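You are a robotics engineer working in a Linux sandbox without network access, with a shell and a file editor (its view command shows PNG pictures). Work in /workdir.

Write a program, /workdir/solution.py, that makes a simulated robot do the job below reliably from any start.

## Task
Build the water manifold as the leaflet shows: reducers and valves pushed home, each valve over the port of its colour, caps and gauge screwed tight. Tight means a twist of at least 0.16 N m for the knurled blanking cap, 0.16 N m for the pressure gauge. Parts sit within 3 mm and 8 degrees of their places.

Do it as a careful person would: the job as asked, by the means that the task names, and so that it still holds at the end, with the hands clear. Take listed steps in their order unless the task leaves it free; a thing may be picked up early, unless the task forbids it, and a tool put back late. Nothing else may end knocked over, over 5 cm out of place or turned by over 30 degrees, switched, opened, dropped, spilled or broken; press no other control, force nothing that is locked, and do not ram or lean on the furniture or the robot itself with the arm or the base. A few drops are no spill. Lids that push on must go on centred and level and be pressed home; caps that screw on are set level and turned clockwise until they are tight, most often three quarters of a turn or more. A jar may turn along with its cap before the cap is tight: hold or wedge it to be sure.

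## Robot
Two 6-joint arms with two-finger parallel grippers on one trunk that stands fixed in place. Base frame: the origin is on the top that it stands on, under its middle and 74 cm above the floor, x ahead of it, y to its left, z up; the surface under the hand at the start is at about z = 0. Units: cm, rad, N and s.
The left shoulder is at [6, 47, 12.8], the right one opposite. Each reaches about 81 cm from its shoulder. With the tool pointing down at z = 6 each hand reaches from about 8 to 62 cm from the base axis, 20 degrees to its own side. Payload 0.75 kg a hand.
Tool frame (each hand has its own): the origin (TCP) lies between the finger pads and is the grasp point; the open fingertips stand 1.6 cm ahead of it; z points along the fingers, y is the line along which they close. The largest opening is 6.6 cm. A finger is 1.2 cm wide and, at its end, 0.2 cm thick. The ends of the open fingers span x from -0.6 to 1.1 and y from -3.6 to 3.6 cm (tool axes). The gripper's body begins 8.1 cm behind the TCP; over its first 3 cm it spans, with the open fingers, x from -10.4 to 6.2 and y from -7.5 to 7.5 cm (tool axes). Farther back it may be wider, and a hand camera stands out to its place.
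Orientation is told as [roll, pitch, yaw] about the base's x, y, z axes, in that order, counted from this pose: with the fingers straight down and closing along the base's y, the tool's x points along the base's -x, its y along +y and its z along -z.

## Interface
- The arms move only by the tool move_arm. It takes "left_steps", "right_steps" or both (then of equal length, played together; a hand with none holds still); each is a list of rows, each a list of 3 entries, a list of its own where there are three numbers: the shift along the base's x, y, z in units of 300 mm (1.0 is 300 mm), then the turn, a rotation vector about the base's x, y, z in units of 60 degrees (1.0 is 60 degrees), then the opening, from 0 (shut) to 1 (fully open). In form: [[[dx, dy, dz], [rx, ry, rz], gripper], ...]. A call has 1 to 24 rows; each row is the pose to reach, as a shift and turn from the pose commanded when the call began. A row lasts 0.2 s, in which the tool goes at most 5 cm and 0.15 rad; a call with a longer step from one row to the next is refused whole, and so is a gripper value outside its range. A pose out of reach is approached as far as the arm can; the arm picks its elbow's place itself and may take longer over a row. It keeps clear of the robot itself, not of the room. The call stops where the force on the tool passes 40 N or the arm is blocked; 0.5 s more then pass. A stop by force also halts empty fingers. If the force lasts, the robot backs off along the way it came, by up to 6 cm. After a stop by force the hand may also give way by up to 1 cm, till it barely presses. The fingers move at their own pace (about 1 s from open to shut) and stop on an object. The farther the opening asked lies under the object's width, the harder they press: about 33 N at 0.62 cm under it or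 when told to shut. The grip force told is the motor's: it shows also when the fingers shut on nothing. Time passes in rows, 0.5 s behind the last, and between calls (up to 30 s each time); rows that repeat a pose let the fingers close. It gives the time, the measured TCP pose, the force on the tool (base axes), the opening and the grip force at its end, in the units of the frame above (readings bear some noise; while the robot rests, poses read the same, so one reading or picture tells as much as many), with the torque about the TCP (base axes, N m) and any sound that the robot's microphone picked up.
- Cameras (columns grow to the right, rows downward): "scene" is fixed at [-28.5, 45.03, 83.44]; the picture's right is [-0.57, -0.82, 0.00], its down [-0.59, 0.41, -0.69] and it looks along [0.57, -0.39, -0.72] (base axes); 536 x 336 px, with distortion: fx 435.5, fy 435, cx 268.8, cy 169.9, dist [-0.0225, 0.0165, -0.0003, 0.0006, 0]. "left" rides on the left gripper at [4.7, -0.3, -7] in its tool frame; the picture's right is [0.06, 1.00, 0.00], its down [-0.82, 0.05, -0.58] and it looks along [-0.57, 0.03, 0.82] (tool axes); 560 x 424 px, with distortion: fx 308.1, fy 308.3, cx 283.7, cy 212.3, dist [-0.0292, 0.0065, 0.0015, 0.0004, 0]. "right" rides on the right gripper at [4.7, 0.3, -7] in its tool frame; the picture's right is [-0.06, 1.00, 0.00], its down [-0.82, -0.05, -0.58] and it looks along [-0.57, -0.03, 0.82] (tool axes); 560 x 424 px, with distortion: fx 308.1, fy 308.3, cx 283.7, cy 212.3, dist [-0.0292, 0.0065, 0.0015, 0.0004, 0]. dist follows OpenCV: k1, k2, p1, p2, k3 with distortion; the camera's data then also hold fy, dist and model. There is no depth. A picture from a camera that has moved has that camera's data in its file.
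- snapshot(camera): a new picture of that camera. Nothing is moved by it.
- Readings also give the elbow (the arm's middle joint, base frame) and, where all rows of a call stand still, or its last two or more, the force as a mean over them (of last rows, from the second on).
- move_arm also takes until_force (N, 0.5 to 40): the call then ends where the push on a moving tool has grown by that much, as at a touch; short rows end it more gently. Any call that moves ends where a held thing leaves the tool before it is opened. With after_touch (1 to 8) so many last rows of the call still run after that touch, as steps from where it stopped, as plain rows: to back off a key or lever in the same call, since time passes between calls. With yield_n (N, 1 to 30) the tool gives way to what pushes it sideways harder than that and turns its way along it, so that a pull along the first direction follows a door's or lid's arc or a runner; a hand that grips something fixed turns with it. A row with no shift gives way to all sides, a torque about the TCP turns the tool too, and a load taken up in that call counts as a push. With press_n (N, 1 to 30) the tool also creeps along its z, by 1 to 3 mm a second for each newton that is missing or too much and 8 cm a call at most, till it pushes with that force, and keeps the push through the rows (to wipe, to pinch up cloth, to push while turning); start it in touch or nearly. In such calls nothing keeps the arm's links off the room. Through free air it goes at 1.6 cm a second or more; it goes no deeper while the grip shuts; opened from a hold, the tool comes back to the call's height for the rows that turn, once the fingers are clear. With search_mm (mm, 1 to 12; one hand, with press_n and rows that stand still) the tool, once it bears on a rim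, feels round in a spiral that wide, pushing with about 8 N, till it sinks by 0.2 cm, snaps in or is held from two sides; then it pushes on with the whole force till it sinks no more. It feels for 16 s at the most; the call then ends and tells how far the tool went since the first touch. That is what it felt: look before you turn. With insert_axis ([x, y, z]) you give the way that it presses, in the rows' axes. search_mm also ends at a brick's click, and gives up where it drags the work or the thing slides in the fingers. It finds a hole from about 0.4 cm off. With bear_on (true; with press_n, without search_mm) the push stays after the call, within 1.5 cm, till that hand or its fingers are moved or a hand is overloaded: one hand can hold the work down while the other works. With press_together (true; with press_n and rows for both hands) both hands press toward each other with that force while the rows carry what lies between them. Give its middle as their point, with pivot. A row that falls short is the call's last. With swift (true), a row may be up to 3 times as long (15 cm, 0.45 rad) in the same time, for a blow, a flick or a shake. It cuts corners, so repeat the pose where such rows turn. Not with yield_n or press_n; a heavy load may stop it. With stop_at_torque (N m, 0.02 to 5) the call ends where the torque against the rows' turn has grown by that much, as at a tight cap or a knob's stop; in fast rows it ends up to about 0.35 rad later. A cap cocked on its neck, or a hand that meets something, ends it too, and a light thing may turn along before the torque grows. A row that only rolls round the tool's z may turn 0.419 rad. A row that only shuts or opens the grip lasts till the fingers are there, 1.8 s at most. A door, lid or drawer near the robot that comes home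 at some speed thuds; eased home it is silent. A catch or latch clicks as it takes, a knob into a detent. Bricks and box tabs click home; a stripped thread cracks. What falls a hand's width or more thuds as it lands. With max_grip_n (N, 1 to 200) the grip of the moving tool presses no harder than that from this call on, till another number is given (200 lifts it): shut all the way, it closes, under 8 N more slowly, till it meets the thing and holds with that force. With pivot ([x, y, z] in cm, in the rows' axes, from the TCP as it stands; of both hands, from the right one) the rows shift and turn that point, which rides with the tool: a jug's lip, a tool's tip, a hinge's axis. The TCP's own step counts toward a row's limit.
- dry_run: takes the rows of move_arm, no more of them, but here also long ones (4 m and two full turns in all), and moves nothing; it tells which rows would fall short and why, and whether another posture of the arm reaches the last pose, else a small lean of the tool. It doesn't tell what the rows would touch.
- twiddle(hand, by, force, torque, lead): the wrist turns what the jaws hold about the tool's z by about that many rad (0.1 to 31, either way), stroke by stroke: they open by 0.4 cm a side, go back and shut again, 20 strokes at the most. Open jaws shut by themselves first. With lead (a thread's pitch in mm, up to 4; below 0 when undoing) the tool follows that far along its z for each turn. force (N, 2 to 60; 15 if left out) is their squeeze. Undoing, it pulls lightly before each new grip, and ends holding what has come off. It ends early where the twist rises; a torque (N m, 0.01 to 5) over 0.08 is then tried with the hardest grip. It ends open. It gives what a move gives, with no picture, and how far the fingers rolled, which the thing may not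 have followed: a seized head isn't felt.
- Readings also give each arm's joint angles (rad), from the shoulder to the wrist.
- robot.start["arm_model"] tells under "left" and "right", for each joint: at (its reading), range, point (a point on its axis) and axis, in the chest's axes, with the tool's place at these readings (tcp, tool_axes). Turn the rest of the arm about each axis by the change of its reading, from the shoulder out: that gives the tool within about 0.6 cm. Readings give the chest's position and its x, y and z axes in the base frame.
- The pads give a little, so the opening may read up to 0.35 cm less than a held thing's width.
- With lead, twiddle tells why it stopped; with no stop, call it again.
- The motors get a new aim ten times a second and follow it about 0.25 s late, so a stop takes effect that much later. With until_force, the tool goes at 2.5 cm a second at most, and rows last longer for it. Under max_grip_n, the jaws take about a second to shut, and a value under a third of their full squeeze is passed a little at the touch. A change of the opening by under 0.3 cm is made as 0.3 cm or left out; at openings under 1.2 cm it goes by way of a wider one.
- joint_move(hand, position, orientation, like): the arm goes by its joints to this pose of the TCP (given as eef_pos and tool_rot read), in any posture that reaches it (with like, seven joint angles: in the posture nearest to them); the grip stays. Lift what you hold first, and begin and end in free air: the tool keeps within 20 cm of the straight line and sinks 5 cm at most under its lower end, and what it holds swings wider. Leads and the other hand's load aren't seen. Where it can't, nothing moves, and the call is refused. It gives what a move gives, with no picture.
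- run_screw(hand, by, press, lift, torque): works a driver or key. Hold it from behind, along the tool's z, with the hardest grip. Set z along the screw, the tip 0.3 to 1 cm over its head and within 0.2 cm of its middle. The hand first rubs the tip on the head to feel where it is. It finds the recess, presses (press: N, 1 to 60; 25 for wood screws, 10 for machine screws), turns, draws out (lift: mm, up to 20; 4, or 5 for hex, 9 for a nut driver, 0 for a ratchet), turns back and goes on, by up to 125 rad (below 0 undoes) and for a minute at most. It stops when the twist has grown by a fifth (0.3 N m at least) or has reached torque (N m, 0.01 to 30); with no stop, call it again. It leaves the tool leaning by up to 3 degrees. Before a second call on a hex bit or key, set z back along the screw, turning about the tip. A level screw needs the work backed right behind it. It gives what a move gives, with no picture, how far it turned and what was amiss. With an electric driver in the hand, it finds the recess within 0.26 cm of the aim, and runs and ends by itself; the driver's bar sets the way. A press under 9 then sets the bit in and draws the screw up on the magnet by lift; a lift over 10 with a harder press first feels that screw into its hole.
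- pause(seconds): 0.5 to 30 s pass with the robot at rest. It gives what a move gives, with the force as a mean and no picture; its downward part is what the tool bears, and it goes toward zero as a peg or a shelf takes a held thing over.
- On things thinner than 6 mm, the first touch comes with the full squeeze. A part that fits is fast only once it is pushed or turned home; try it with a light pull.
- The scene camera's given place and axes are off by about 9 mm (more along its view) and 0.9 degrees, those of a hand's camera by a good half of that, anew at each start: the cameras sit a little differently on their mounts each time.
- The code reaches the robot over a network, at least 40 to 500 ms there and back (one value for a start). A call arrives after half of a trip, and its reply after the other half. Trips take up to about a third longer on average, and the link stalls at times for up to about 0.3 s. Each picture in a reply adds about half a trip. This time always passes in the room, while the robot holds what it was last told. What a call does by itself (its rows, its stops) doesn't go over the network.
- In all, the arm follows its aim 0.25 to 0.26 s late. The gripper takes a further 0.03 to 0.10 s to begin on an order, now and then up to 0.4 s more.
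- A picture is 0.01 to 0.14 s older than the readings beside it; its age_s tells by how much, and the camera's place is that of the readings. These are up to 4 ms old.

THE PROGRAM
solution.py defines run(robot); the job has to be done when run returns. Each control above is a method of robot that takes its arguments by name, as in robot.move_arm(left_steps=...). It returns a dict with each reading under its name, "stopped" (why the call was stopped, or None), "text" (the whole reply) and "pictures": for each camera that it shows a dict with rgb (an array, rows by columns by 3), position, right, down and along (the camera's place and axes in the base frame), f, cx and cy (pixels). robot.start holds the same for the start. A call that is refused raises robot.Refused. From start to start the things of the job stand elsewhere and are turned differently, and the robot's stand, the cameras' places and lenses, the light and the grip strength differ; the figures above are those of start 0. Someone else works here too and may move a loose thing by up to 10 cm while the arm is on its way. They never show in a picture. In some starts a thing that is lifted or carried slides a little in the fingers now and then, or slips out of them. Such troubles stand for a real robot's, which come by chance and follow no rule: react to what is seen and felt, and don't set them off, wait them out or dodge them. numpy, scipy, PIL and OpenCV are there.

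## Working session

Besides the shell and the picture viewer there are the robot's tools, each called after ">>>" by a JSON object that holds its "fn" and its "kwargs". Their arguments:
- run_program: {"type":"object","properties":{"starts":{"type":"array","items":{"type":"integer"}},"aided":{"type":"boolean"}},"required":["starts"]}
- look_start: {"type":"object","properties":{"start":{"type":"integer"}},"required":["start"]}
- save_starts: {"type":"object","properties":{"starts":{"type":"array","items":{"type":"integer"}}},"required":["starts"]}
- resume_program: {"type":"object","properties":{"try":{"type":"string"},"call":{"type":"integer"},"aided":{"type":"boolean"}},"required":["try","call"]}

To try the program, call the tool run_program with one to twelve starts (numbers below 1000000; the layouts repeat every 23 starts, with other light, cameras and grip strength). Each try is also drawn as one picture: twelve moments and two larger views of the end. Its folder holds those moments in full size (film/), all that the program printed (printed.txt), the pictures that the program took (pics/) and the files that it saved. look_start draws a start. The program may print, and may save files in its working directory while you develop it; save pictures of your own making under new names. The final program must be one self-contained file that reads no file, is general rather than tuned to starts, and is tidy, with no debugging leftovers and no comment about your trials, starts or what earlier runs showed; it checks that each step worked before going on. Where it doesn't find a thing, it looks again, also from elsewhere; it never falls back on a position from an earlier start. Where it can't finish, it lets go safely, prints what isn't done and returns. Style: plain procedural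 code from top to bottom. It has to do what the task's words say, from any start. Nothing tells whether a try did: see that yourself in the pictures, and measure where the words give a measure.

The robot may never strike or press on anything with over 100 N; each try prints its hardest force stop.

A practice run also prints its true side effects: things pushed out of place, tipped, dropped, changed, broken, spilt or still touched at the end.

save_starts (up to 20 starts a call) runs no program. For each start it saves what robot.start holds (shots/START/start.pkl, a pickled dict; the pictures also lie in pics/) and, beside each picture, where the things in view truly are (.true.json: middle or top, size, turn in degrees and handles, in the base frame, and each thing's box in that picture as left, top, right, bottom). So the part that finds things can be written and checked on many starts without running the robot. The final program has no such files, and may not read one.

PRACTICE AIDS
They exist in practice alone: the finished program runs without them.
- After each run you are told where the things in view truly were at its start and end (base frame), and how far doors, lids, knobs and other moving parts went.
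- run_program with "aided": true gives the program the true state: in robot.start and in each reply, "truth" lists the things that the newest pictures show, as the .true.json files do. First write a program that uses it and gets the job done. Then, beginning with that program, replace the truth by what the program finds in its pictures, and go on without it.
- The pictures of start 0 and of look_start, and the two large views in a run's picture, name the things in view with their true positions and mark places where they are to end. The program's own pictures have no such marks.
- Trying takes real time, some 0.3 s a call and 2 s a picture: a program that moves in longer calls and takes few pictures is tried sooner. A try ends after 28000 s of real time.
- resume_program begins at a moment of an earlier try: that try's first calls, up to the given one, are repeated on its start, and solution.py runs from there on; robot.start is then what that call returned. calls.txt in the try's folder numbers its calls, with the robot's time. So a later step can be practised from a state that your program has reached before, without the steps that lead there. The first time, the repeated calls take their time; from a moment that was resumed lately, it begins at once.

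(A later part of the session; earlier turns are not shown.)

```bash
cd /workdir; ls; ls src tmp runs; cat src/10_arm.py
```

```text
pics
runs
shots
solution.py
src
start0
tmp
runs:
002_start1
004_start0
005_start0
005_start23
006_start0
007_start0
008_start4
009_start4
010_start0
011_start0

src:
10_arm.py

tmp:
a.png
b.png
ba.py
ba2.py
ba3.py
dev.py
flip.py
fr.py
fr2.py
fr3.py
kin.py
lib0.py
meas.py
meas2.py
plot.py
sheet.py
tab.py
import cv2
import numpy as np
from scipy.optimize import least_squares
from scipy.spatial.transform import Rotation

# ---------------------------------------------------------------- kinematics

SIDE = {"left": 1, "right": -1}
OTHER = {"left": "right", "right": "left"}
UP = np.array([0.0, 0.0, 1.0])
TOOL_DOWN = np.diag([-1.0, 1.0, -1.0])
FLANGE = np.array([[0.0, 0.0, 1.0], [0.0, 1.0, 0.0], [-1.0, 0.0, 0.0]])
UPPER_ARM, ELBOW_OFFSET, FOREARM, HAND = 30.0, 5.955, 30.0, 19.98
JOINT_LOW = np.array([-2.9, -1.6, 0.42, -2.0, 0.25, -2.95])
JOINT_HIGH = np.array([2.9, 1.15, 2.9, 2.0, 2.13, 2.95])
FULL_OPENING = 6.6
FRICTION = np.array([0.3, 2.2, 1.4, 0.11, 0.27, 0.04])  # N m a joint
IDLE_TORQUE = np.array([0.0, 0.6, 0.15, 0.0, 0.0, 0.0])
SOFTNESS = np.radians([0.3, 0.32, 0.27, 1.5, 0.5, 3.0])  # rad per N m


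def turn(vector):
    return cv2.Rodrigues(np.asarray(vector, float))[0]


def turn_x(angle):
    return turn([angle, 0, 0])


def turn_y(angle):
    return turn([0, angle, 0])


def turn_z(angle):
    return turn([0, 0, angle])


def turn_vector(rot):
    return cv2.Rodrigues(np.ascontiguousarray(rot))[0].ravel()


def unit(vector):
    vector = np.asarray(vector, float)
    return vector / (np.linalg.norm(vector, axis=-1, keepdims=True) + 1e-12)


def shoulder(hand):
    return np.array([6.0, 47.0 * SIDE[hand], 12.8])


def links(hand, q):
    """Elbow, wrist, TCP, tool axes and joint axes at the six joint angles."""
    sign = -SIDE[hand]
    upper = turn_z(sign * q[0]) @ turn_y(q[1])
    elbow = shoulder(hand) + upper @ [ELBOW_OFFSET, 0, UPPER_ARM]
    fore = upper @ turn_y(q[2] - np.pi / 2)
    wrist = elbow + FOREARM * fore[:, 0]
    bent = fore @ turn_x(sign * q[3]) @ turn_y(q[4])
    rot = bent @ turn_x(sign * q[5]) @ FLANGE
    axes = np.array([sign * UP, upper[:, 1], upper[:, 1], sign * fore[:, 0], bent[:, 1], sign * bent[:, 0]])
    return elbow, wrist, wrist + HAND * rot[:, 2], rot, axes


def forward(hand, q):
    return links(hand, q)[2:4]


def inverse(hand, pos, rot):
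    """Joint angles (elbow up, wrist bent down) for a pose; the arm stretches toward one that is too far."""
    sign = -SIDE[hand]
    wrist = pos - HAND * rot[:, 2] - shoulder(hand)
    upper, skew = np.hypot(ELBOW_OFFSET, UPPER_ARM), np.arctan2(ELBOW_OFFSET, UPPER_ARM)
    bend = np.arccos(np.clip((wrist @ wrist - upper**2 - FOREARM**2) / (2 * upper * FOREARM), -1, 1))
    waist = np.arctan2(wrist[1], wrist[0])
    lift = np.arctan2(np.hypot(wrist[0], wrist[1]), wrist[2]) - skew
    lift -= np.arctan2(FOREARM * np.sin(bend), upper + FOREARM * np.cos(bend))
    m = (turn_z(waist) @ turn_y(lift + bend + skew - np.pi / 2)).T @ rot @ FLANGE.T
    return np.array([sign * waist, lift, bend + skew, sign * np.arctan2(m[1, 0], -m[2, 0]),
                     np.arccos(np.clip(m[0, 0], -1, 1)), sign * np.arctan2(m[0, 1], m[0, 2])])


def read_pose(reply, hand):
    rot = Rotation.from_euler("xyz", reply[hand + "_tool_rot"]).as_matrix() @ TOOL_DOWN
    return np.array(reply[hand + "_eef_pos"], float), rot


def joints(job, hand):
    """True joint angles: the readings plus the calibrated offsets."""
    return np.delete(job["reply"][hand + "_joint angles"], 2) + job[hand]["offset"]


def tool_pose(job, hand):
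    return forward(hand, joints(job, hand))


def joints_for(hand, pos, rot):
    """Joint angles for a pose, or None where the arm can't take it with room to spare."""
    q = inverse(hand, np.asarray(pos, float), rot)
    return q if np.all(q > JOINT_LOW) and np.all(q < JOINT_HIGH) else None


def joint_lag(job, hand):
    """How far each joint stands off its motor's aim, reckoned from the force and torque readings."""
    elbow, wrist, _, _, axes = links(hand, joints(job, hand))
    force, moment = job["reply"][hand + "_contact_force"], job["reply"][hand + "_moment"]
    levers = (wrist - [shoulder(hand), shoulder(hand), elbow]) / 100
    return SOFTNESS * (np.r_[np.cross(axes[:3], levers) @ force, axes[3:] @ moment] - IDLE_TORQUE)


# ---------------------------------------------------------------- moving


def send(job, hand, rows, **options):
    job["reply"] = job["robot"].move_arm(**{hand + "_steps": rows}, **options)
    return job["reply"]


def row(job, hand, shift=(0, 0, 0), spin=(0, 0, 0)):
    return [[float(v) / 30 for v in shift], [float(v) / (np.pi / 3) for v in spin], job[hand]["grip"]]


def rows_through(job, hand, aims):
    """Rows that take the motors' aim through these true joint angles."""
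    offset = job[hand]["offset"]
    pos0, rot0 = forward(hand, joints(job, hand) - offset - joint_lag(job, hand))
    poses = [forward(hand, q - offset) for q in aims]
    return [row(job, hand, pos - pos0, turn_vector(rot @ rot0.T)) for pos, rot in poses]


def steps_between(hand, start, goal, stride=3.5):
    """Joint angles from start to goal, each a permitted row after the one before."""
    fine = np.linspace(start, goal, 9)
    poses = [forward(hand, q) for q in fine]
    longest = max(max(np.linalg.norm(b[0] - a[0]) / stride, np.linalg.norm(turn_vector(b[1] @ a[1].T)) / 0.11)
                  for a, b in zip(poses, poses[1:]))
    return list(np.linspace(start, goal, int(8 * longest) + 2)[1:])


def nudge(job, hand, goal, **options):
    """A short move in which each joint that has to turn is aimed past its friction."""
    start, lag = joints(job, hand), joint_lag(job, hand)
    way = np.sign(goal - start)
    slack = np.maximum(FRICTION * SOFTNESS + way * lag, 0) * np.clip(abs(goal - start) / np.radians(0.12), 0, 1)
    aims = [q - lag + way * slack for q in steps_between(hand, start, goal, 1.0)[-22:] + [goal]]
    return send(job, hand, rows_through(job, hand, aims), **options)


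def settle(job, hand, pos, rot, tolerance=0.1, tries=6):
    """Bring the tool to a pose nearby, to within the tolerance (cm)."""
    goal = inverse(hand, pos, rot)
    for _ in range(tries):
        at, axes = tool_pose(job, hand)
        if np.linalg.norm(at - pos) < tolerance and np.linalg.norm(turn_vector(axes @ rot.T)) < 0.1 * tolerance:
            return True
        if nudge(job, hand, goal)["stopped"]:
            return False
    return np.linalg.norm(tool_pose(job, hand)[0] - pos) < 3 * tolerance


def follow(job, hand, waypoints, stride=3.5):
    """Go through joint-space waypoints; False where the arm was stopped."""
    aims, last = [], joints(job, hand)
    for q in waypoints:
        aims += steps_between(hand, last, q, stride)
        last = q
    aims.append(last)
    for first in range(0, len(aims), 24):
        if send(job, hand, rows_through(job, hand, aims[first:first + 24]))["stopped"]:
            return False
    return True
```

```bash
cd /workdir; cat tmp/dev.py; cat tmp/ba.py; cat tmp/meas.py; cat tmp/sheet.py; sed -n '/^def run/,$p' solution.py
```

```text
# ---- dev helpers
import pickle
np.set_printoptions(suppress=True,linewidth=200,precision=2)
OUT=open('out.txt','a')
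def log(*a): print(*a,file=OUT,flush=True)
def mkjob(robot):
    return dict(robot=robot,reply=robot.start,left=dict(offset=np.radians([-2.1,-0.22,0.28,4.16,1.48,-3.6]),grip=robot.start['left_grip_width']/6.6),right=dict(offset=np.radians([0.16,0.13,-0.25,-0.71,0.25,0.08]),grip=robot.start['right_grip_width']/6.6))
def goto(job,h,p,R,tol=None):
    q=inverse(h,np.array(p,float),R)
    if joints_for(h,p,R) is None: log('marginal',h,p,q)
    ok=follow(job,h,[q])
    if not ok: log('STOP',job['reply']['stopped'])
    if tol: st(job,h,p,R,tol)
def st(job,h,p,R,tol):
    p=np.array(p,float); s=''
    for i in range(8):
        a,Q=tool_pose(job,h); s+=' %s'%((a-p)*10).round(1)
        if np.linalg.norm((a-p)*[1,1,.5])<tol: break
        nudge(job,h,inverse(h,p,R))
    log('  settle',s)
def grip(job,h,w,n=1,**kw):
    job[h]['grip']=w/6.6; r=send(job,h,[row(job,h)]*n,**kw); log('  grip',w,r[h+'_grip_width'],r[h+'_grip_force'])
def show(job,h,tag,name=None,text=False):
    r=job['reply']; p,R=tool_pose(job,h)
    log(tag,'t',r['clock'],'tcp',p,'z',R[:,2].round(3),'F',r[h+'_contact_force'],'M',r[h+'_moment'],'w',r[h+'_grip_width'],r['stopped'] or '',{k:v for k,v in r.items() if not k.startswith(('left','right','chest')) and k not in('text','pictures','truth','clock','stopped')})
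    if name:
        s=job['robot'].snapshot(camera=h)
        log('     ',[(t['centre'],t['yaw'],t['tilt']) for t in s.get('truth',[]) if name in t['name'] and np.linalg.norm(np.array(t['centre'])-p)<10])
import sys,pickle,cv2,numpy as np
from scipy.spatial.transform import Rotation as Rot
from scipy.optimize import least_squares
from scipy.sparse import lil_matrix
def Kd(c): return np.array([[c['f'],0,c['cx']],[0,c['fy'],c['cy']],[0,0,1]]),np.array(c['dist'],float)
def camR(c):
    M=np.c_[c['right'],c['down'],c['along']]; u,_,v=np.linalg.svd(M); return u@v
def proj(c,X,p=None,R=None):
    p=c['position'] if p is None else p; R=camR(c) if R is None else R
    x=(X-p)@R; z=np.maximum(x[...,2],1e-3); a,b=x[...,0]/z,x[...,1]/z; k1,k2,p1,p2,k3=c['dist']; r=np.minimum(a*a+b*b,4); g=1+k1*r+k2*r*r
    return np.stack([c['f']*(a*g+2*p1*a*b+p2*(r+2*a*a))+c['cx'],c['fy']*(b*g+p1*(r+2*b*b)+2*p2*a*b)+c['cy']],-1)
def norm(c,uv): K,d=Kd(c); return cv2.undistortPoints(np.array(uv,float).reshape(-1,1,2),K,d).reshape(-1,2)
def ortho(c,z=0,box=(0,56,-45,45),res=0.07,p=None,R=None):
    xs=np.arange(box[0],box[1],res); ys=np.arange(box[2],box[3],res)
    X=np.stack(np.broadcast_arrays(xs[:,None],ys[None,:],z),-1).astype(float)
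    uv=proj(c,X,p,R).astype(np.float32)
    return cv2.remap(c['rgb'],uv[...,0],uv[...,1],cv2.INTER_CUBIC),uv,X
def run(L):
    sift=cv2.SIFT_create(3000,contrastThreshold=0.008,edgeThreshold=12); F=[]
    for e in L:
        c=e['pic']; im,uv,X=ortho(c)
        g=cv2.cvtColor(im,cv2.COLOR_RGB2GRAY)
        dark=cv2.dilate((cv2.blur(c['rgb'].max(2),(9,9))<55).astype(np.uint8),np.ones((15,15))); dark[:6]=1;dark[-6:]=1;dark[:,:6]=1;dark[:,-6:]=1
        m=cv2.remap(1-dark,uv[...,0],uv[...,1],cv2.INTER_NEAREST)*(np.linalg.norm(X-c['position'],axis=2)<48)
        k,d=sift.detectAndCompute(cv2.GaussianBlur(g,(0,0),1.0),(m*255).astype(np.uint8))
        pt=np.array([q.pt for q in k]); 
        U=np.c_[[cv2.remap(uv[...,i],pt[None,:,0].astype(np.float32),pt[None,:,1].astype(np.float32),cv2.INTER_LINEAR)[0] for i in (0,1)]].T
        F.append((pt,d,U,np.array([q.angle for q in k])))
    bf=cv2.BFMatcher(); M=[]
    for i in range(len(L)):
        for j in range(i):
            m=[a for a,b in bf.knnMatch(F[i][1],F[j][1],k=2) if a.distance<0.8*b.distance and np.linalg.norm(F[i][0][a.queryIdx]-F[j][0][a.trainIdx])<110 and abs((F[i][3][a.queryIdx]-F[j][3][a.trainIdx]+180)%360-180)<25]
            if len(m)<14: continue
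            a=np.array([q.queryIdx for q in m]); b=np.array([q.trainIdx for q in m])
            H,inl=cv2.findHomography(F[i][0][a],F[j][0][b],cv2.RANSAC,12.0)
            if H is None or inl.sum()<12: continue
            inl=inl[:,0]>0
            M+= [(i,j,*norm(L[i]['pic'],F[i][2][x])[0],*norm(L[j]['pic'],F[j][2][y])[0]) for x,y in list(zip(a[inl],b[inl]))[:120]]
    return np.array(M)
if __name__=='__main__':
    L=pickle.load(open(sys.argv[1],'rb')); M=run(L); np.save(sys.argv[1]+'.m.npy',M); print(len(M),np.bincount(M[:,:2].astype(int).ravel()))
from ba2 import *
from kin import *
from lib0 import pose
np.set_printoptions(suppress=True,linewidth=200,precision=3)
CAL={'left':([-2.1,-0.22,0.28,4.16,1.48,-0.88],[-0.04,0,-0.58],[-0.41,-0.17,2.83]),'right':([0.16,0.13,-0.25,-0.71,0.25,1.74],[-0.91,-0.04,0.86],[-0.21,-0.44,-1.66])}
def campose(e):
    h=e['h']; dq,t,w=CAL[h]; tp,tR=pose(e['r'],h); p,Q=fk(h,ik(h,tp,tR)+np.radians(dq))
    return p+Q@(np.array([4.7,-.27*SIDE[h],-7])+t), Q@Rot.from_rotvec(np.radians(w)).as_matrix()@tR.T@camR(e['pic'])
L=pickle.load(open('../runs/005_start0/log.pkl','rb')); P,R=pickle.load(open('../runs/005_start0/log.pkl.pose2','rb'))
L7=pickle.load(open('../runs/007_start0/log.pkl','rb'))
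def edges(img,uv,n,reach):
    t=np.arange(-reach-1,reach+1.01,.5); g=(uv[:,None]+t[None,:,None]*n[:,None]).astype(np.float32)
    pr=cv2.remap(img,g[...,0],g[...,1],cv2.INTER_LINEAR); s=np.linalg.norm(pr[:,2:]-pr[:,:-2],axis=2); t=t[1:-1]
    w=s*np.exp(-.5*(t/reach)**2); k=np.clip(w.argmax(1),1,len(t)-2); i=np.arange(len(k))
    a,b,c=s[i,k-1],s[i,k],s[i,k+1]; d=np.clip(.5*(a-c)/np.minimum(a-2*b+c,-1e-6),-1,1)
    good=(b>6)&(pr.max(2).min(1)>45)&(uv>3).all(1)&(uv<[556,420]).all(1)
    return t[k]+.5*d,good
def fit(model,x0,views,reaches=(6,4,3,2,2)):
    x=np.array(x0,float); IM=[cv2.GaussianBlur(c['rgb'].astype(np.float32),(0,0),.7) for c,_,_ in views]
    for reach in reaches:
        obs=[]
        for (c,p,r),img in zip(views,IM):
            X,T=model(x,p); uv=proj(c,X,p,r); t=proj(c,X+.01*T,p,r)-uv; n=np.c_[t[:,1],-t[:,0]]; n/=np.linalg.norm(n,axis=1)[:,None]+1e-9
            d,g=edges(img,uv,n,reach); g&=(X-p)@r[:,2]>3; obs.append((uv+d[:,None]*n,n,g))
        f=lambda x: np.concatenate([((proj(c,model(x,p)[0],p,r)-u)*n).sum(1)[g] for (c,p,r),(u,n,g) in zip(views,obs)]+[(x-x0)*.1])
        s=least_squares(f,x,loss='cauchy',f_scale=reach/4); x=s.x
    return x,np.median(abs(s.fun)),len(s.fun)
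A=np.linspace(0,2*np.pi,40,endpoint=False)
def circ(x,p): return np.c_[x[0]+x[3]*np.cos(A),x[1]+x[3]*np.sin(A),0*A+x[2]],np.c_[-np.sin(A),np.cos(A),0*A]
def rect(x,p):
    s=np.linspace(-.8,.8,8); o=np.ones(8); z=0*s
    X=np.r_[np.c_[o,s,z],np.c_[-o,s,z],np.c_[s,o,z],np.c_[s,-o,z]]*[x[3]/2,x[4]/2,1]; T=np.repeat([[0,1,0],[0,1,0],[1,0,0],[1,0,0]],8,0)
    return X@Rz(x[5]).T+x[:3],T@Rz(x[5]).T
V=[(e['pic'],p,r) for e,p,r in zip(L,P,R)]
if __name__=='__main__':
    from sheet import sheet
    sheet([mosaic(L,P,R,z,(22,35,-23,21),.05)[:,:,::-1] for z in (1.2,4.6,5.2,5.8,6.4,7,7.6,8.2)],'a.png',2,1,[1.2,4.6,5.2,5.8,6.4,7,7.6,8.2])
import sys,cv2,numpy as np
def sheet(files,out,cols=3,scale=1.0,labels=None):
    ims=[]
    for i,f in enumerate(files):
        im=cv2.imread(f) if isinstance(f,str) else f
        if scale!=1: im=cv2.resize(im,None,fx=scale,fy=scale,interpolation=cv2.INTER_CUBIC if scale>1 else cv2.INTER_AREA)
        im=im.copy()
        l=labels[i] if labels else (f if isinstance(f,str) else str(i))
        cv2.putText(im,str(l)[-40:],(4,14),0,0.45,(0,0,0),3);cv2.putText(im,str(l)[-40:],(4,14),0,0.45,(255,255,255),1)
        ims.append(im)
    h=max(i.shape[0] for i in ims);w=max(i.shape[1] for i in ims)
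    rows=(len(ims)+cols-1)//cols
    S=np.zeros((rows*h,cols*w,3),np.uint8)
    for i,im in enumerate(ims):
        S[i//cols*h:i//cols*h+im.shape[0],i%cols*w:i%cols*w+im.shape[1]]=im
    cv2.imwrite(out,S)
if __name__=='__main__':
    sheet(sys.argv[4:],sys.argv[1],int(sys.argv[2]),float(sys.argv[3]))
def run(robot):
    job=mkjob(robot); h='right'; D=TOOL_DOWN
    show(job,h,'start','gauge')
    grip(job,h,6.2); z=8.3
    for k in range(5):
        R=turn_z(np.radians(140))@D
        goto(job,h,[28,-15,z+.3],turn_z(np.radians(60))@D); goto(job,h,[28,-15,z+.2],R,.1); grip(job,h,0); show(job,h,'gripped','gauge')
        for i in range(6):
            r=send(job,h,[row(job,h,[0,0,-.015*(n+1)/4],[0,0,-.2*(n+1)]) for n in range(4)],stop_at_torque=.3); show(job,h,'  turned')
            if r['stopped']: break
        show(job,h,'after','gauge')
        if r['stopped']:
            for i in range(4):
                r=send(job,h,[row(job,h,[0,0,0],[0,0,-.03])]*3); show(job,h,'  more '+str(r['right_joint angles'][6]),'gauge')
            break
        grip(job,h,6.2); z-=.1
    grip(job,h,6.6); goto(job,h,[28,-15,18],D); show(job,h,'end','gauge')
```

View /workdir/start0/pics/000_scene.png

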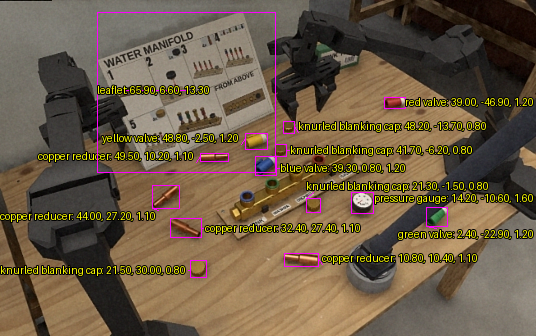

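```bash
cd /workdir; ls runs/007_start0 runs/007_start0/pics | head -80; cat runs/011_start0/out.txt | head -80; cat shots/0/pics/*scene*.true.json | head -c 3000
```

```text
runs/007_start0:
calls.txt
film
film.png
log.pkl
pics
printed.txt
solution.py

runs/007_start0/pics:
000_left.json
000_left.png
000_right.json
000_right.png
000_scene.json
000_scene.png
006_left.json
006_left.png
011_left.json
011_left.png
016_left.json
016_left.png
021_left.json
021_left.png
026_left.json
026_left.png
031_left.json
031_left.png
036_left.json
036_left.png
041_left.json
041_left.png
049_left.json
049_left.png
051_left.json
051_left.png
055_left.json
055_left.png
058_left.json
058_left.png
059_right.json
059_right.png
067_right.json
067_right.png
072_right.json
072_right.png
077_right.json
077_right.png
start t 23.3 tcp [ 27.87 -15.05   8.46] z [-0. -0. -1.] F [-1.4, -1.3, 14.4] M [-0.27, 0.37, -0.01] w 4.8  {'arm_model': {'left': {'at': [0.25831, 0.00279, 0.0, 1.52332, 0.0014, 1.63014, 0.25604], 'range': [[-3.05433, 3.05433], [-1.81514, 1.22173], [0.0, 0.0], [0.03491, 3.10669], [-3.05433, 3.05433], [-1.8326, 2.19911], [-3.05433, 3.05433]], 'point': [[6.0, 47.0, -4.8], [6.0, 47.0, 0.0], [6.0, 47.0, 0.0], [11.84, 45.46, 29.99], [31.16, 40.35, 30.88], [40.81, 37.8, 31.32], [40.66, 37.83, 20.85]], 'axis': [[0.0, 0.0, -1.0], [0.2554, 0.9668, 0.0], [0.0, 0.0, 0.0], [0.2554, 0.9668, 0.0], [-0.9659, 0.2552, -0.0446], [0.2555, 0.9668, -0.0015], [0.0146, -0.0023, 0.9999]], 'slides': [False, False, False, False, False, False, False], 'tcp': [40.53, 37.85, 11.35], 'tool_axes': [[-0.9999, 0.0015, 0.0138], [0.0016, 1.0, 0.0023], [-0.0138, 0.0023, -0.9999]]}, 'right': {'at': [1.09135, 0.55449, 0.0, 0.71942, 0.00105, 1.8853, 1.08751], 'range': [[-3.05433, 3.05433], [-1.81514, 1.22173], [0.0, 0.0],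 [0.03491, 3.10669], [-3.05433, 3.05433], [-1.8326, 2.19911], [-3.05433, 3.05433]], 'point': [[6.0, -47.0, -4.8], [6.0, -47.0, 0.0], [6.0, -47.0, 0.0], [15.62, -28.49, 22.37], [24.44, -11.53, 28.23], [28.85, -3.04, 31.15], [28.76, -3.2, 20.68]], 'axis': [[0.0, 0.0, 1.0], [-0.8873, 0.4613, 0.0], [0.0, 0.0, 0.0], [-0.8873, 0.4613, 0.0], [0.4411, 0.8484, 0.2926], [-0.8874, 0.461, 0.0011], [-0.009, -0.0151, -0.9998]], 'slides': [False, False, False, False, False, False, False], 'tcp': [28.68, -3.34, 11.18], 'tool_axes': [[-1.0, -0.0033, 0.0083], [-0.0034, 0.9999, -0.015], [-0.0082, -0.0151, -0.9999]]}}}
      [([28.0, -15.0, 7.1], 171.0, 0)]
  grip 6.2 6.21 0.1
  settle  [-0.8 -1.5 -0.8] [-0.9  0.1 -0.7] [ 0.2 -0.5  0.3]
  grip 0 4.83 31.9
gripped t 36.4 tcp [ 28.02 -15.04   8.51] z [-0.    0.01 -1.  ] F [2.0, 3.4, 0.2] M [0.32, -0.16, -0.02] w 4.83  {}
      [([28.0, -15.0, 7.1], 170.0, 0)]
  turned t 38.3 tcp [ 28.02 -15.     8.55] z [ 0.01 -0.   -1.  ] F [3.9, 3.2, -1.3] M [0.06, 1.02, -0.04] w 4.83  {}
  turned t 39.9 tcp [ 28.02 -15.01   8.58] z [ 0.03 -0.02 -1.  ] F [-0.9, -1.1, -7.1] M [0.73, 0.44, 0.01] w 4.83  {}
  turned t 41.5 tcp [ 27.98 -14.92   8.61] z [ 0.02 -0.05 -1.  ] F [-0.4, -2.4, -5.8] M [0.86, 0.0, 0.08] w 4.83  {}
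  turned t 43.1 tcp [ 28.02 -14.96   8.59] z [-0.01 -0.06 -1.  ] F [-4.1, -6.7, -7.4] M [1.03, -0.71, 0.07] w 4.83  {}
  turned t 44.7 tcp [ 28.08 -14.96   8.56] z [-0.04 -0.04 -1.  ] F [2.3, 2.0, -0.2] M [-0.04, 0.44, 0.1] w 4.83  {}
  turned t 46.0 tcp [ 28.11 -15.01   8.56] z [-0.05 -0.03 -1.  ] F [9.3, 11.6, 0.4] M [-0.1, 0.6, 0.13] w 4.83  {}
after t 46.0 tcp [ 28.11 -15.01   8.56] z [-0.05 -0.03 -1.  ] F [9.3, 11.6, 0.4] M [-0.1, 0.6, 0.13] w 4.83  {}
      [([28.0, -15.0, 7.0], -89.0, 0)]
  grip 6.2 6.24 0.0
  settle  [-1.7  0.2 -0.7] [ 1.1 -1.5 -1.4] [-1.   0.1 -0.2]
  grip 0 4.86 32.8
gripped t 63.2 tcp [ 27.91 -14.98   8.46] z [ 0. -0. -1.] F [4.4, 5.1, -0.6] M [-0.34, 0.37, -0.05] w 4.86  {}
      [([28.0, -15.0, 7.0], -89.0, 0)]
  turned t 65.2 tcp [ 27.97 -14.86   8.52] z [ 0.03 -0.01 -1.  ] F [0.2, -2.0, -7.5] M [0.58, 1.01, 0.03] w 4.86  {}
  turned t 66.7 tcp [ 28.06 -14.87   8.51] z [ 0.03 -0.04 -1.  ] F [-2.4, -7.8, -9.9] M [1.2, 0.39, 0.04] w 4.89  {}
  turned t 68.3 tcp [ 28.12 -14.91   8.58] z [ 0.01 -0.07 -1.  ] F [-3.4, -9.3, -10.7] M [1.27, -0.23, 0.09] w 4.92  {}
  turned t 69.8 tcp [ 28.12 -15.01   8.52] z [-0.02 -0.07 -1.  ] F [-3.6, -7.7, -9.7] M [0.15, -0.06, 0.14] w 4.92  {}
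  turned t 71.4 tcp [ 28.05 -15.11   8.53] z [-0.06 -0.05 -1.  ] F [2.2, 0.2, 0.3] M [0.17, 0.41, 0.16] w 4.89  {}
  turned t 73.0 tcp [ 28.04 -15.12   8.5 ] z [-0.07 -0.03 -1.  ] F [4.1, 5.0, 1.9] M [-0.3, 0.43, 0.12] w 4.89  {}
after t 73.0 tcp [ 28.04 -15.12   8.5 ] z [-0.07 -0.03 -1.  ] F [4.1, 5.0, 1.9] M [-0.3, 0.43, 0.12] w 4.89  {}
      [([28.0, -15.0, 7.0], 8.0, 0)]
  grip 6.2 6.18 0.0
  settle  [-0.9 -0.4 -0.2]
  grip 0 4.86 33.0
gripped t 87.3 tcp [ 27.97 -14.95   8.41] z [-0.03 -0.   -1.  ] F [0.6, 1.9, 0.4] M [-0.26, 0.21, -0.03] w 4.86  {}
      [([28.0, -15.0, 7.0], 8.0, 0)]
  turned t 89.2 tcp [ 28.06 -14.98   8.41] z [-0.02  0.   -1.  ] F [5.7, 5.9, 5.4] M [-0.28, 1.16, -0.01] w 4.86  {}
  turned t 90.8 tcp [ 28.07 -14.98   8.35] z [ 0.01  0.   -1.  ] F [6.1, 6.5, 3.3] M [0.29, 1.2, -0.05] w 4.86  {}
  turned t 92.4 tcp [ 28.04 -15.03   8.31] z [ 0.03 -0.02 -1.  ] F [-4.2, -8.7, -3.6] M [1.22, 0.08, 0.01] w 4.86  {}
  turned t 94.0 tcp [ 28.09 -15.02   8.32] z [ 0.02 -0.04 -1.  ] F [-4.4, -7.1, -5.4] M [0.58, 0.03, 0.02] w 4.86  {}
  turned t 95.6 tcp [ 28.03 -15.     8.37] z [-0.   -0.06 -1.  ] F [-6.2, -8.8, -1.5] M [0.35, 0.46, 0.11] w 4.86  {}
  turned t 97.0 tcp [ 28.05 -15.02   8.36] z [-0.03 -0.06 -1.  ] F [-2.7, -3.4, 0.3] M [0.02, 0.29, 0.12] w 4.86  {}
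after t 97.0 tcp [ 28.05 -15.02   8.36] z [-0.03 -0.06 -1.  ] F [-2.7, -3.4, 0.3] M [0.02, 0.29, 0.12] w 4.86  {}
      [([28.0, -15.0, 6.9], 109.0, 0)]
  grip 6.2 6.18 0.1
  settle  [-0.8 -0.6 -3.7] [ 0.5 -0.7 -0.6]
  grip 0 4.83 32.8
gripped t 113.2 tcp [ 28.1  -15.05   8.22] z [-0. -0. -1.] F [6.2, 7.6, -0.2] M [-0.59, 0.52, -0.04] w 4.83  {}
      [([28.0, -15.0, 6.9], 109.0, 0)]
  turned t 115.2 tcp [ 28.03 -15.08   8.16] z [ 0.01 -0.01 -1.  ] F [5.5, 6.6, 0.0] M [0.24, 1.16, -0.03] w 4.83  {}
  turned t 116.8 tcp [ 27.91 -15.03   8.19] z [ 0.01 -0.03 -1.  ] F [-4.2, -7.6, -6.7] M [1.26, 0.61, -0.03] w 4.83  {}
  turned t 118.3 tcp [ 27.94 -14.99   8.22] z [ 0.01 -0.05 -1.  ] F [-4.2, -7.1, -7.2] M [1.15, -0.12, 0.13] w 4.83  {}
  turned t 120.0 tcp [ 27.92 -14.93   8.18] z [-0.01 -0.05 -1.  ] F [-5.3, -7.5, -8.5] M [1.13, -0.9, 0.08] w 4.83  {}
  turned t 121.6 tcp [ 28.06 -14.89   8.2 ] z [-0.04 -0.04 -1.  ] F [3.2, 2.8, -3.7] M [0.14, 0.73, 0.01] w 4.83  {}
  turned t 123.1 tcp [ 28.12 -14.94   8.23] z [-0.05 -0.02 -1.  ] F [7.7, 11.4, 0.2] M [-0.5, 0.13, 0.12] w 4.83  {}
after t 123.1 tcp [ 28.12 -14.94   8.23] z [-0.05 -0.02 -1.  ] F [7.7, 11.4, 0.2] M [-0.5, 0.13, 0.12] w 4.83  {}
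      [([28.0, -15.0, 6.8], -153.0, 0)]
  grip 6.2 6.21 0.1
  settle  [-0.1 -0.6 -1. ]
  grip 0 4.89 33.2
gripped t 137.5 tcp [ 28.03 -15.01   8.03] z [-0.03 -0.   -1.  ] F [0.2, 1.1, -0.5] M [-0.14, 0.12, 0.02] w 4.89  {}
      [([28.0, -15.0, 6.8], -153.0, 0)]
  turned t 139.5 tcp [ 28.06 -15.     8.02] z [-0.02  0.   -1.  ] F [7.9, 9.3, 2.0] M [-0.22, 1.18, 0.02] w 4.89  {}
  turned t 141.1 tcp [ 28.08 -15.01   8.  ] z [ 0.  0. -1.] F [6.0, 6.6, -0.5] M [0.5, 1.19, -0.09] w 4.86  {}
  turned t 142.6 tcp [ 28.04 -14.97   8.  ] z [ 0.03 -0.01 -1.  ] F [-2.6, -5.6, -4.6] M [0.82, 0.04, -0.02] w 4.89  {}
  turned t 144.2 tcp [ 28.04 -15.01   7.94] z [ 0.02 -0.04 -1.  ] F [-4.0, -6.9, -1.9] M [0.24, 0.31, 0.03] w 4.89  {}
  turned t 145.8 tcp [ 28.06 -15.03   7.98] z [-0.01 -0.06 -1.  ] F [-2.8, -7.6, -2.0] M [0.37, 0.61, 0.13] w 4.86  {}
  turned t 147.2 tcp [ 28.01 -15.     8.03] z [-0.03 -0.05 -1.  ] F [-4.3, -6.5, -2.5] M [0.37, -0.01, 0.11] w 4.86  {}
after t 147.2 tcp [ 28.01 -15.     8.03] z [-0.03 -0.05 -1.  ] F [-4.3, -6.5, -2.5] M [0.37, -0.01, 0.11] w 4.86  {}
      [([28.0, -15.0, 6.7], -52.0, 0)]
  grip 6.2 6.18 0.0
  grip 6.6 6.57 0.0
end t 155.1 tcp [ 28.19 -14.88  17.52] z [-0.04 -0.03 -1.  ] F [1.9, 3.5, -5.7] M [0.24, -0.07, -0.03] w 6.57  {}
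      []
{"time_s": 0.0, "things": [{"name": "copper reducer", "centre": [10.8, 10.4, 1.1], "size": [2.2, 2.2, 7.4], "yaw": 46.0, "tilt": 90, "foot_top_z": [0.0, 2.2], "box": [284, 253, 318, 266]}, {"name": "blue valve", "centre": [39.3, 0.8, 1.2], "size": [2.7, 4.0, 5.6], "yaw": 13.0, "tilt": 90, "foot_top_z": [-0.6, 3.0], "box": [255, 156, 276, 175]}, {"name": "knurled blanking cap", "centre": [21.3, -1.5, 0.8], "size": [3.2, 3.2, 1.6], "yaw": 160.0, "tilt": 0, "foot_top_z": [0.0, 1.6], "box": [306, 198, 320, 212]}, {"name": "copper reducer", "centre": [32.4, 27.4, 1.1], "size": [2.2, 2.2, 7.4], "yaw": -153.0, "tilt": 90, "foot_top_z": [0.0, 2.2], "box": [170, 218, 201, 237]}, {"name": "green valve", "centre": [2.4, -22.9, 1.2], "size": [2.7, 4.0, 5.6], "yaw": 8.0, "tilt": 90, "foot_top_z": [-0.6, 3.0], "box": [426, 207, 447, 226]}, {"name": "knurled blanking cap", "centre": [21.5, 30.0, 0.8], "size": [3.2, 3.2, 1.6], "yaw": -108.0, "tilt": 0, "foot_top_z": [0.0, 1.6], "box": [190, 260, 206, 277]}, {"name": "copper reducer", "centre": [49.5, 10.2, 1.1], "size": [2.2, 2.2, 7.4], "yaw": -122.0, "tilt": 90, "foot_top_z": [0.0, 2.2], "box": [200, 153, 228, 161]}, {"name": "yellow valve", "centre": [48.8, -2.5, 1.2], "size": [2.7, 4.0, 5.6], "yaw": -7.0, "tilt": 90, "foot_top_z": [-0.6, 3.0], "box": [245, 133, 267, 149]}, {"name": "knurled blanking cap", "centre": [41.7, -6.2, 0.8], "size": [3.2, 3.2, 1.6], "yaw": -88.0, "tilt": 0, "foot_top_z": [0.0, 1.6], "box": [275, 144, 286, 156]}, {"name": "copper reducer", "centre": [44.0, 27.2, 1.1], "size": [2.2, 2.2, 7.4], "yaw": 107.0, "tilt": 90, "foot_top_z": [0.0, 2.2], "box": [152, 185, 179, 208]}, {"name": "red valve", "centre": [39.0, -46.9, 1.2], "size": [2.7, 4.0, 5.6], "yaw": -20.0, "tilt": 90, "foot_top_z": [-0.6, 3.0],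 "box": [384, 97, 405, 108]}, {"name": "knurled blanking cap", "centre": [48.2, -13.7, 0.8], "size": [3.2, 3.2, 1.6], "yaw": 163.0, "tilt": 0, "foot_top_z": [0.0, 1.6], "box": [283, 121, 294, 133]}, {"name": "pressure gauge", "centre": [14.2, -10.6, 1.6], "size": [5.0, 5.0, 3.2], "yaw": -129.0, "tilt": 0, "foot_top_z": [0.0, 3.2], "box": [351, 192, 373, 213]}, {"name": "leaflet", "centre": [65.9, 6.6, 13.3], "size": [42.0, 19.3, 26.5], "yaw": -89.0, "tilt": 0, "foot_top_z": [0.0, 26.5], "box": [97, 12, 275, 172]}]}
```

```bash
cd /workdir; ls runs/007_start0/pics/*.png | wc -l; python3 tmp/sheet.py tmp/a.png 4 0.75 $(ls runs/007_start0/pics/0[0-9][0-9]_[lr]*.png | sed -n '3,22p')
```

```text
19
```

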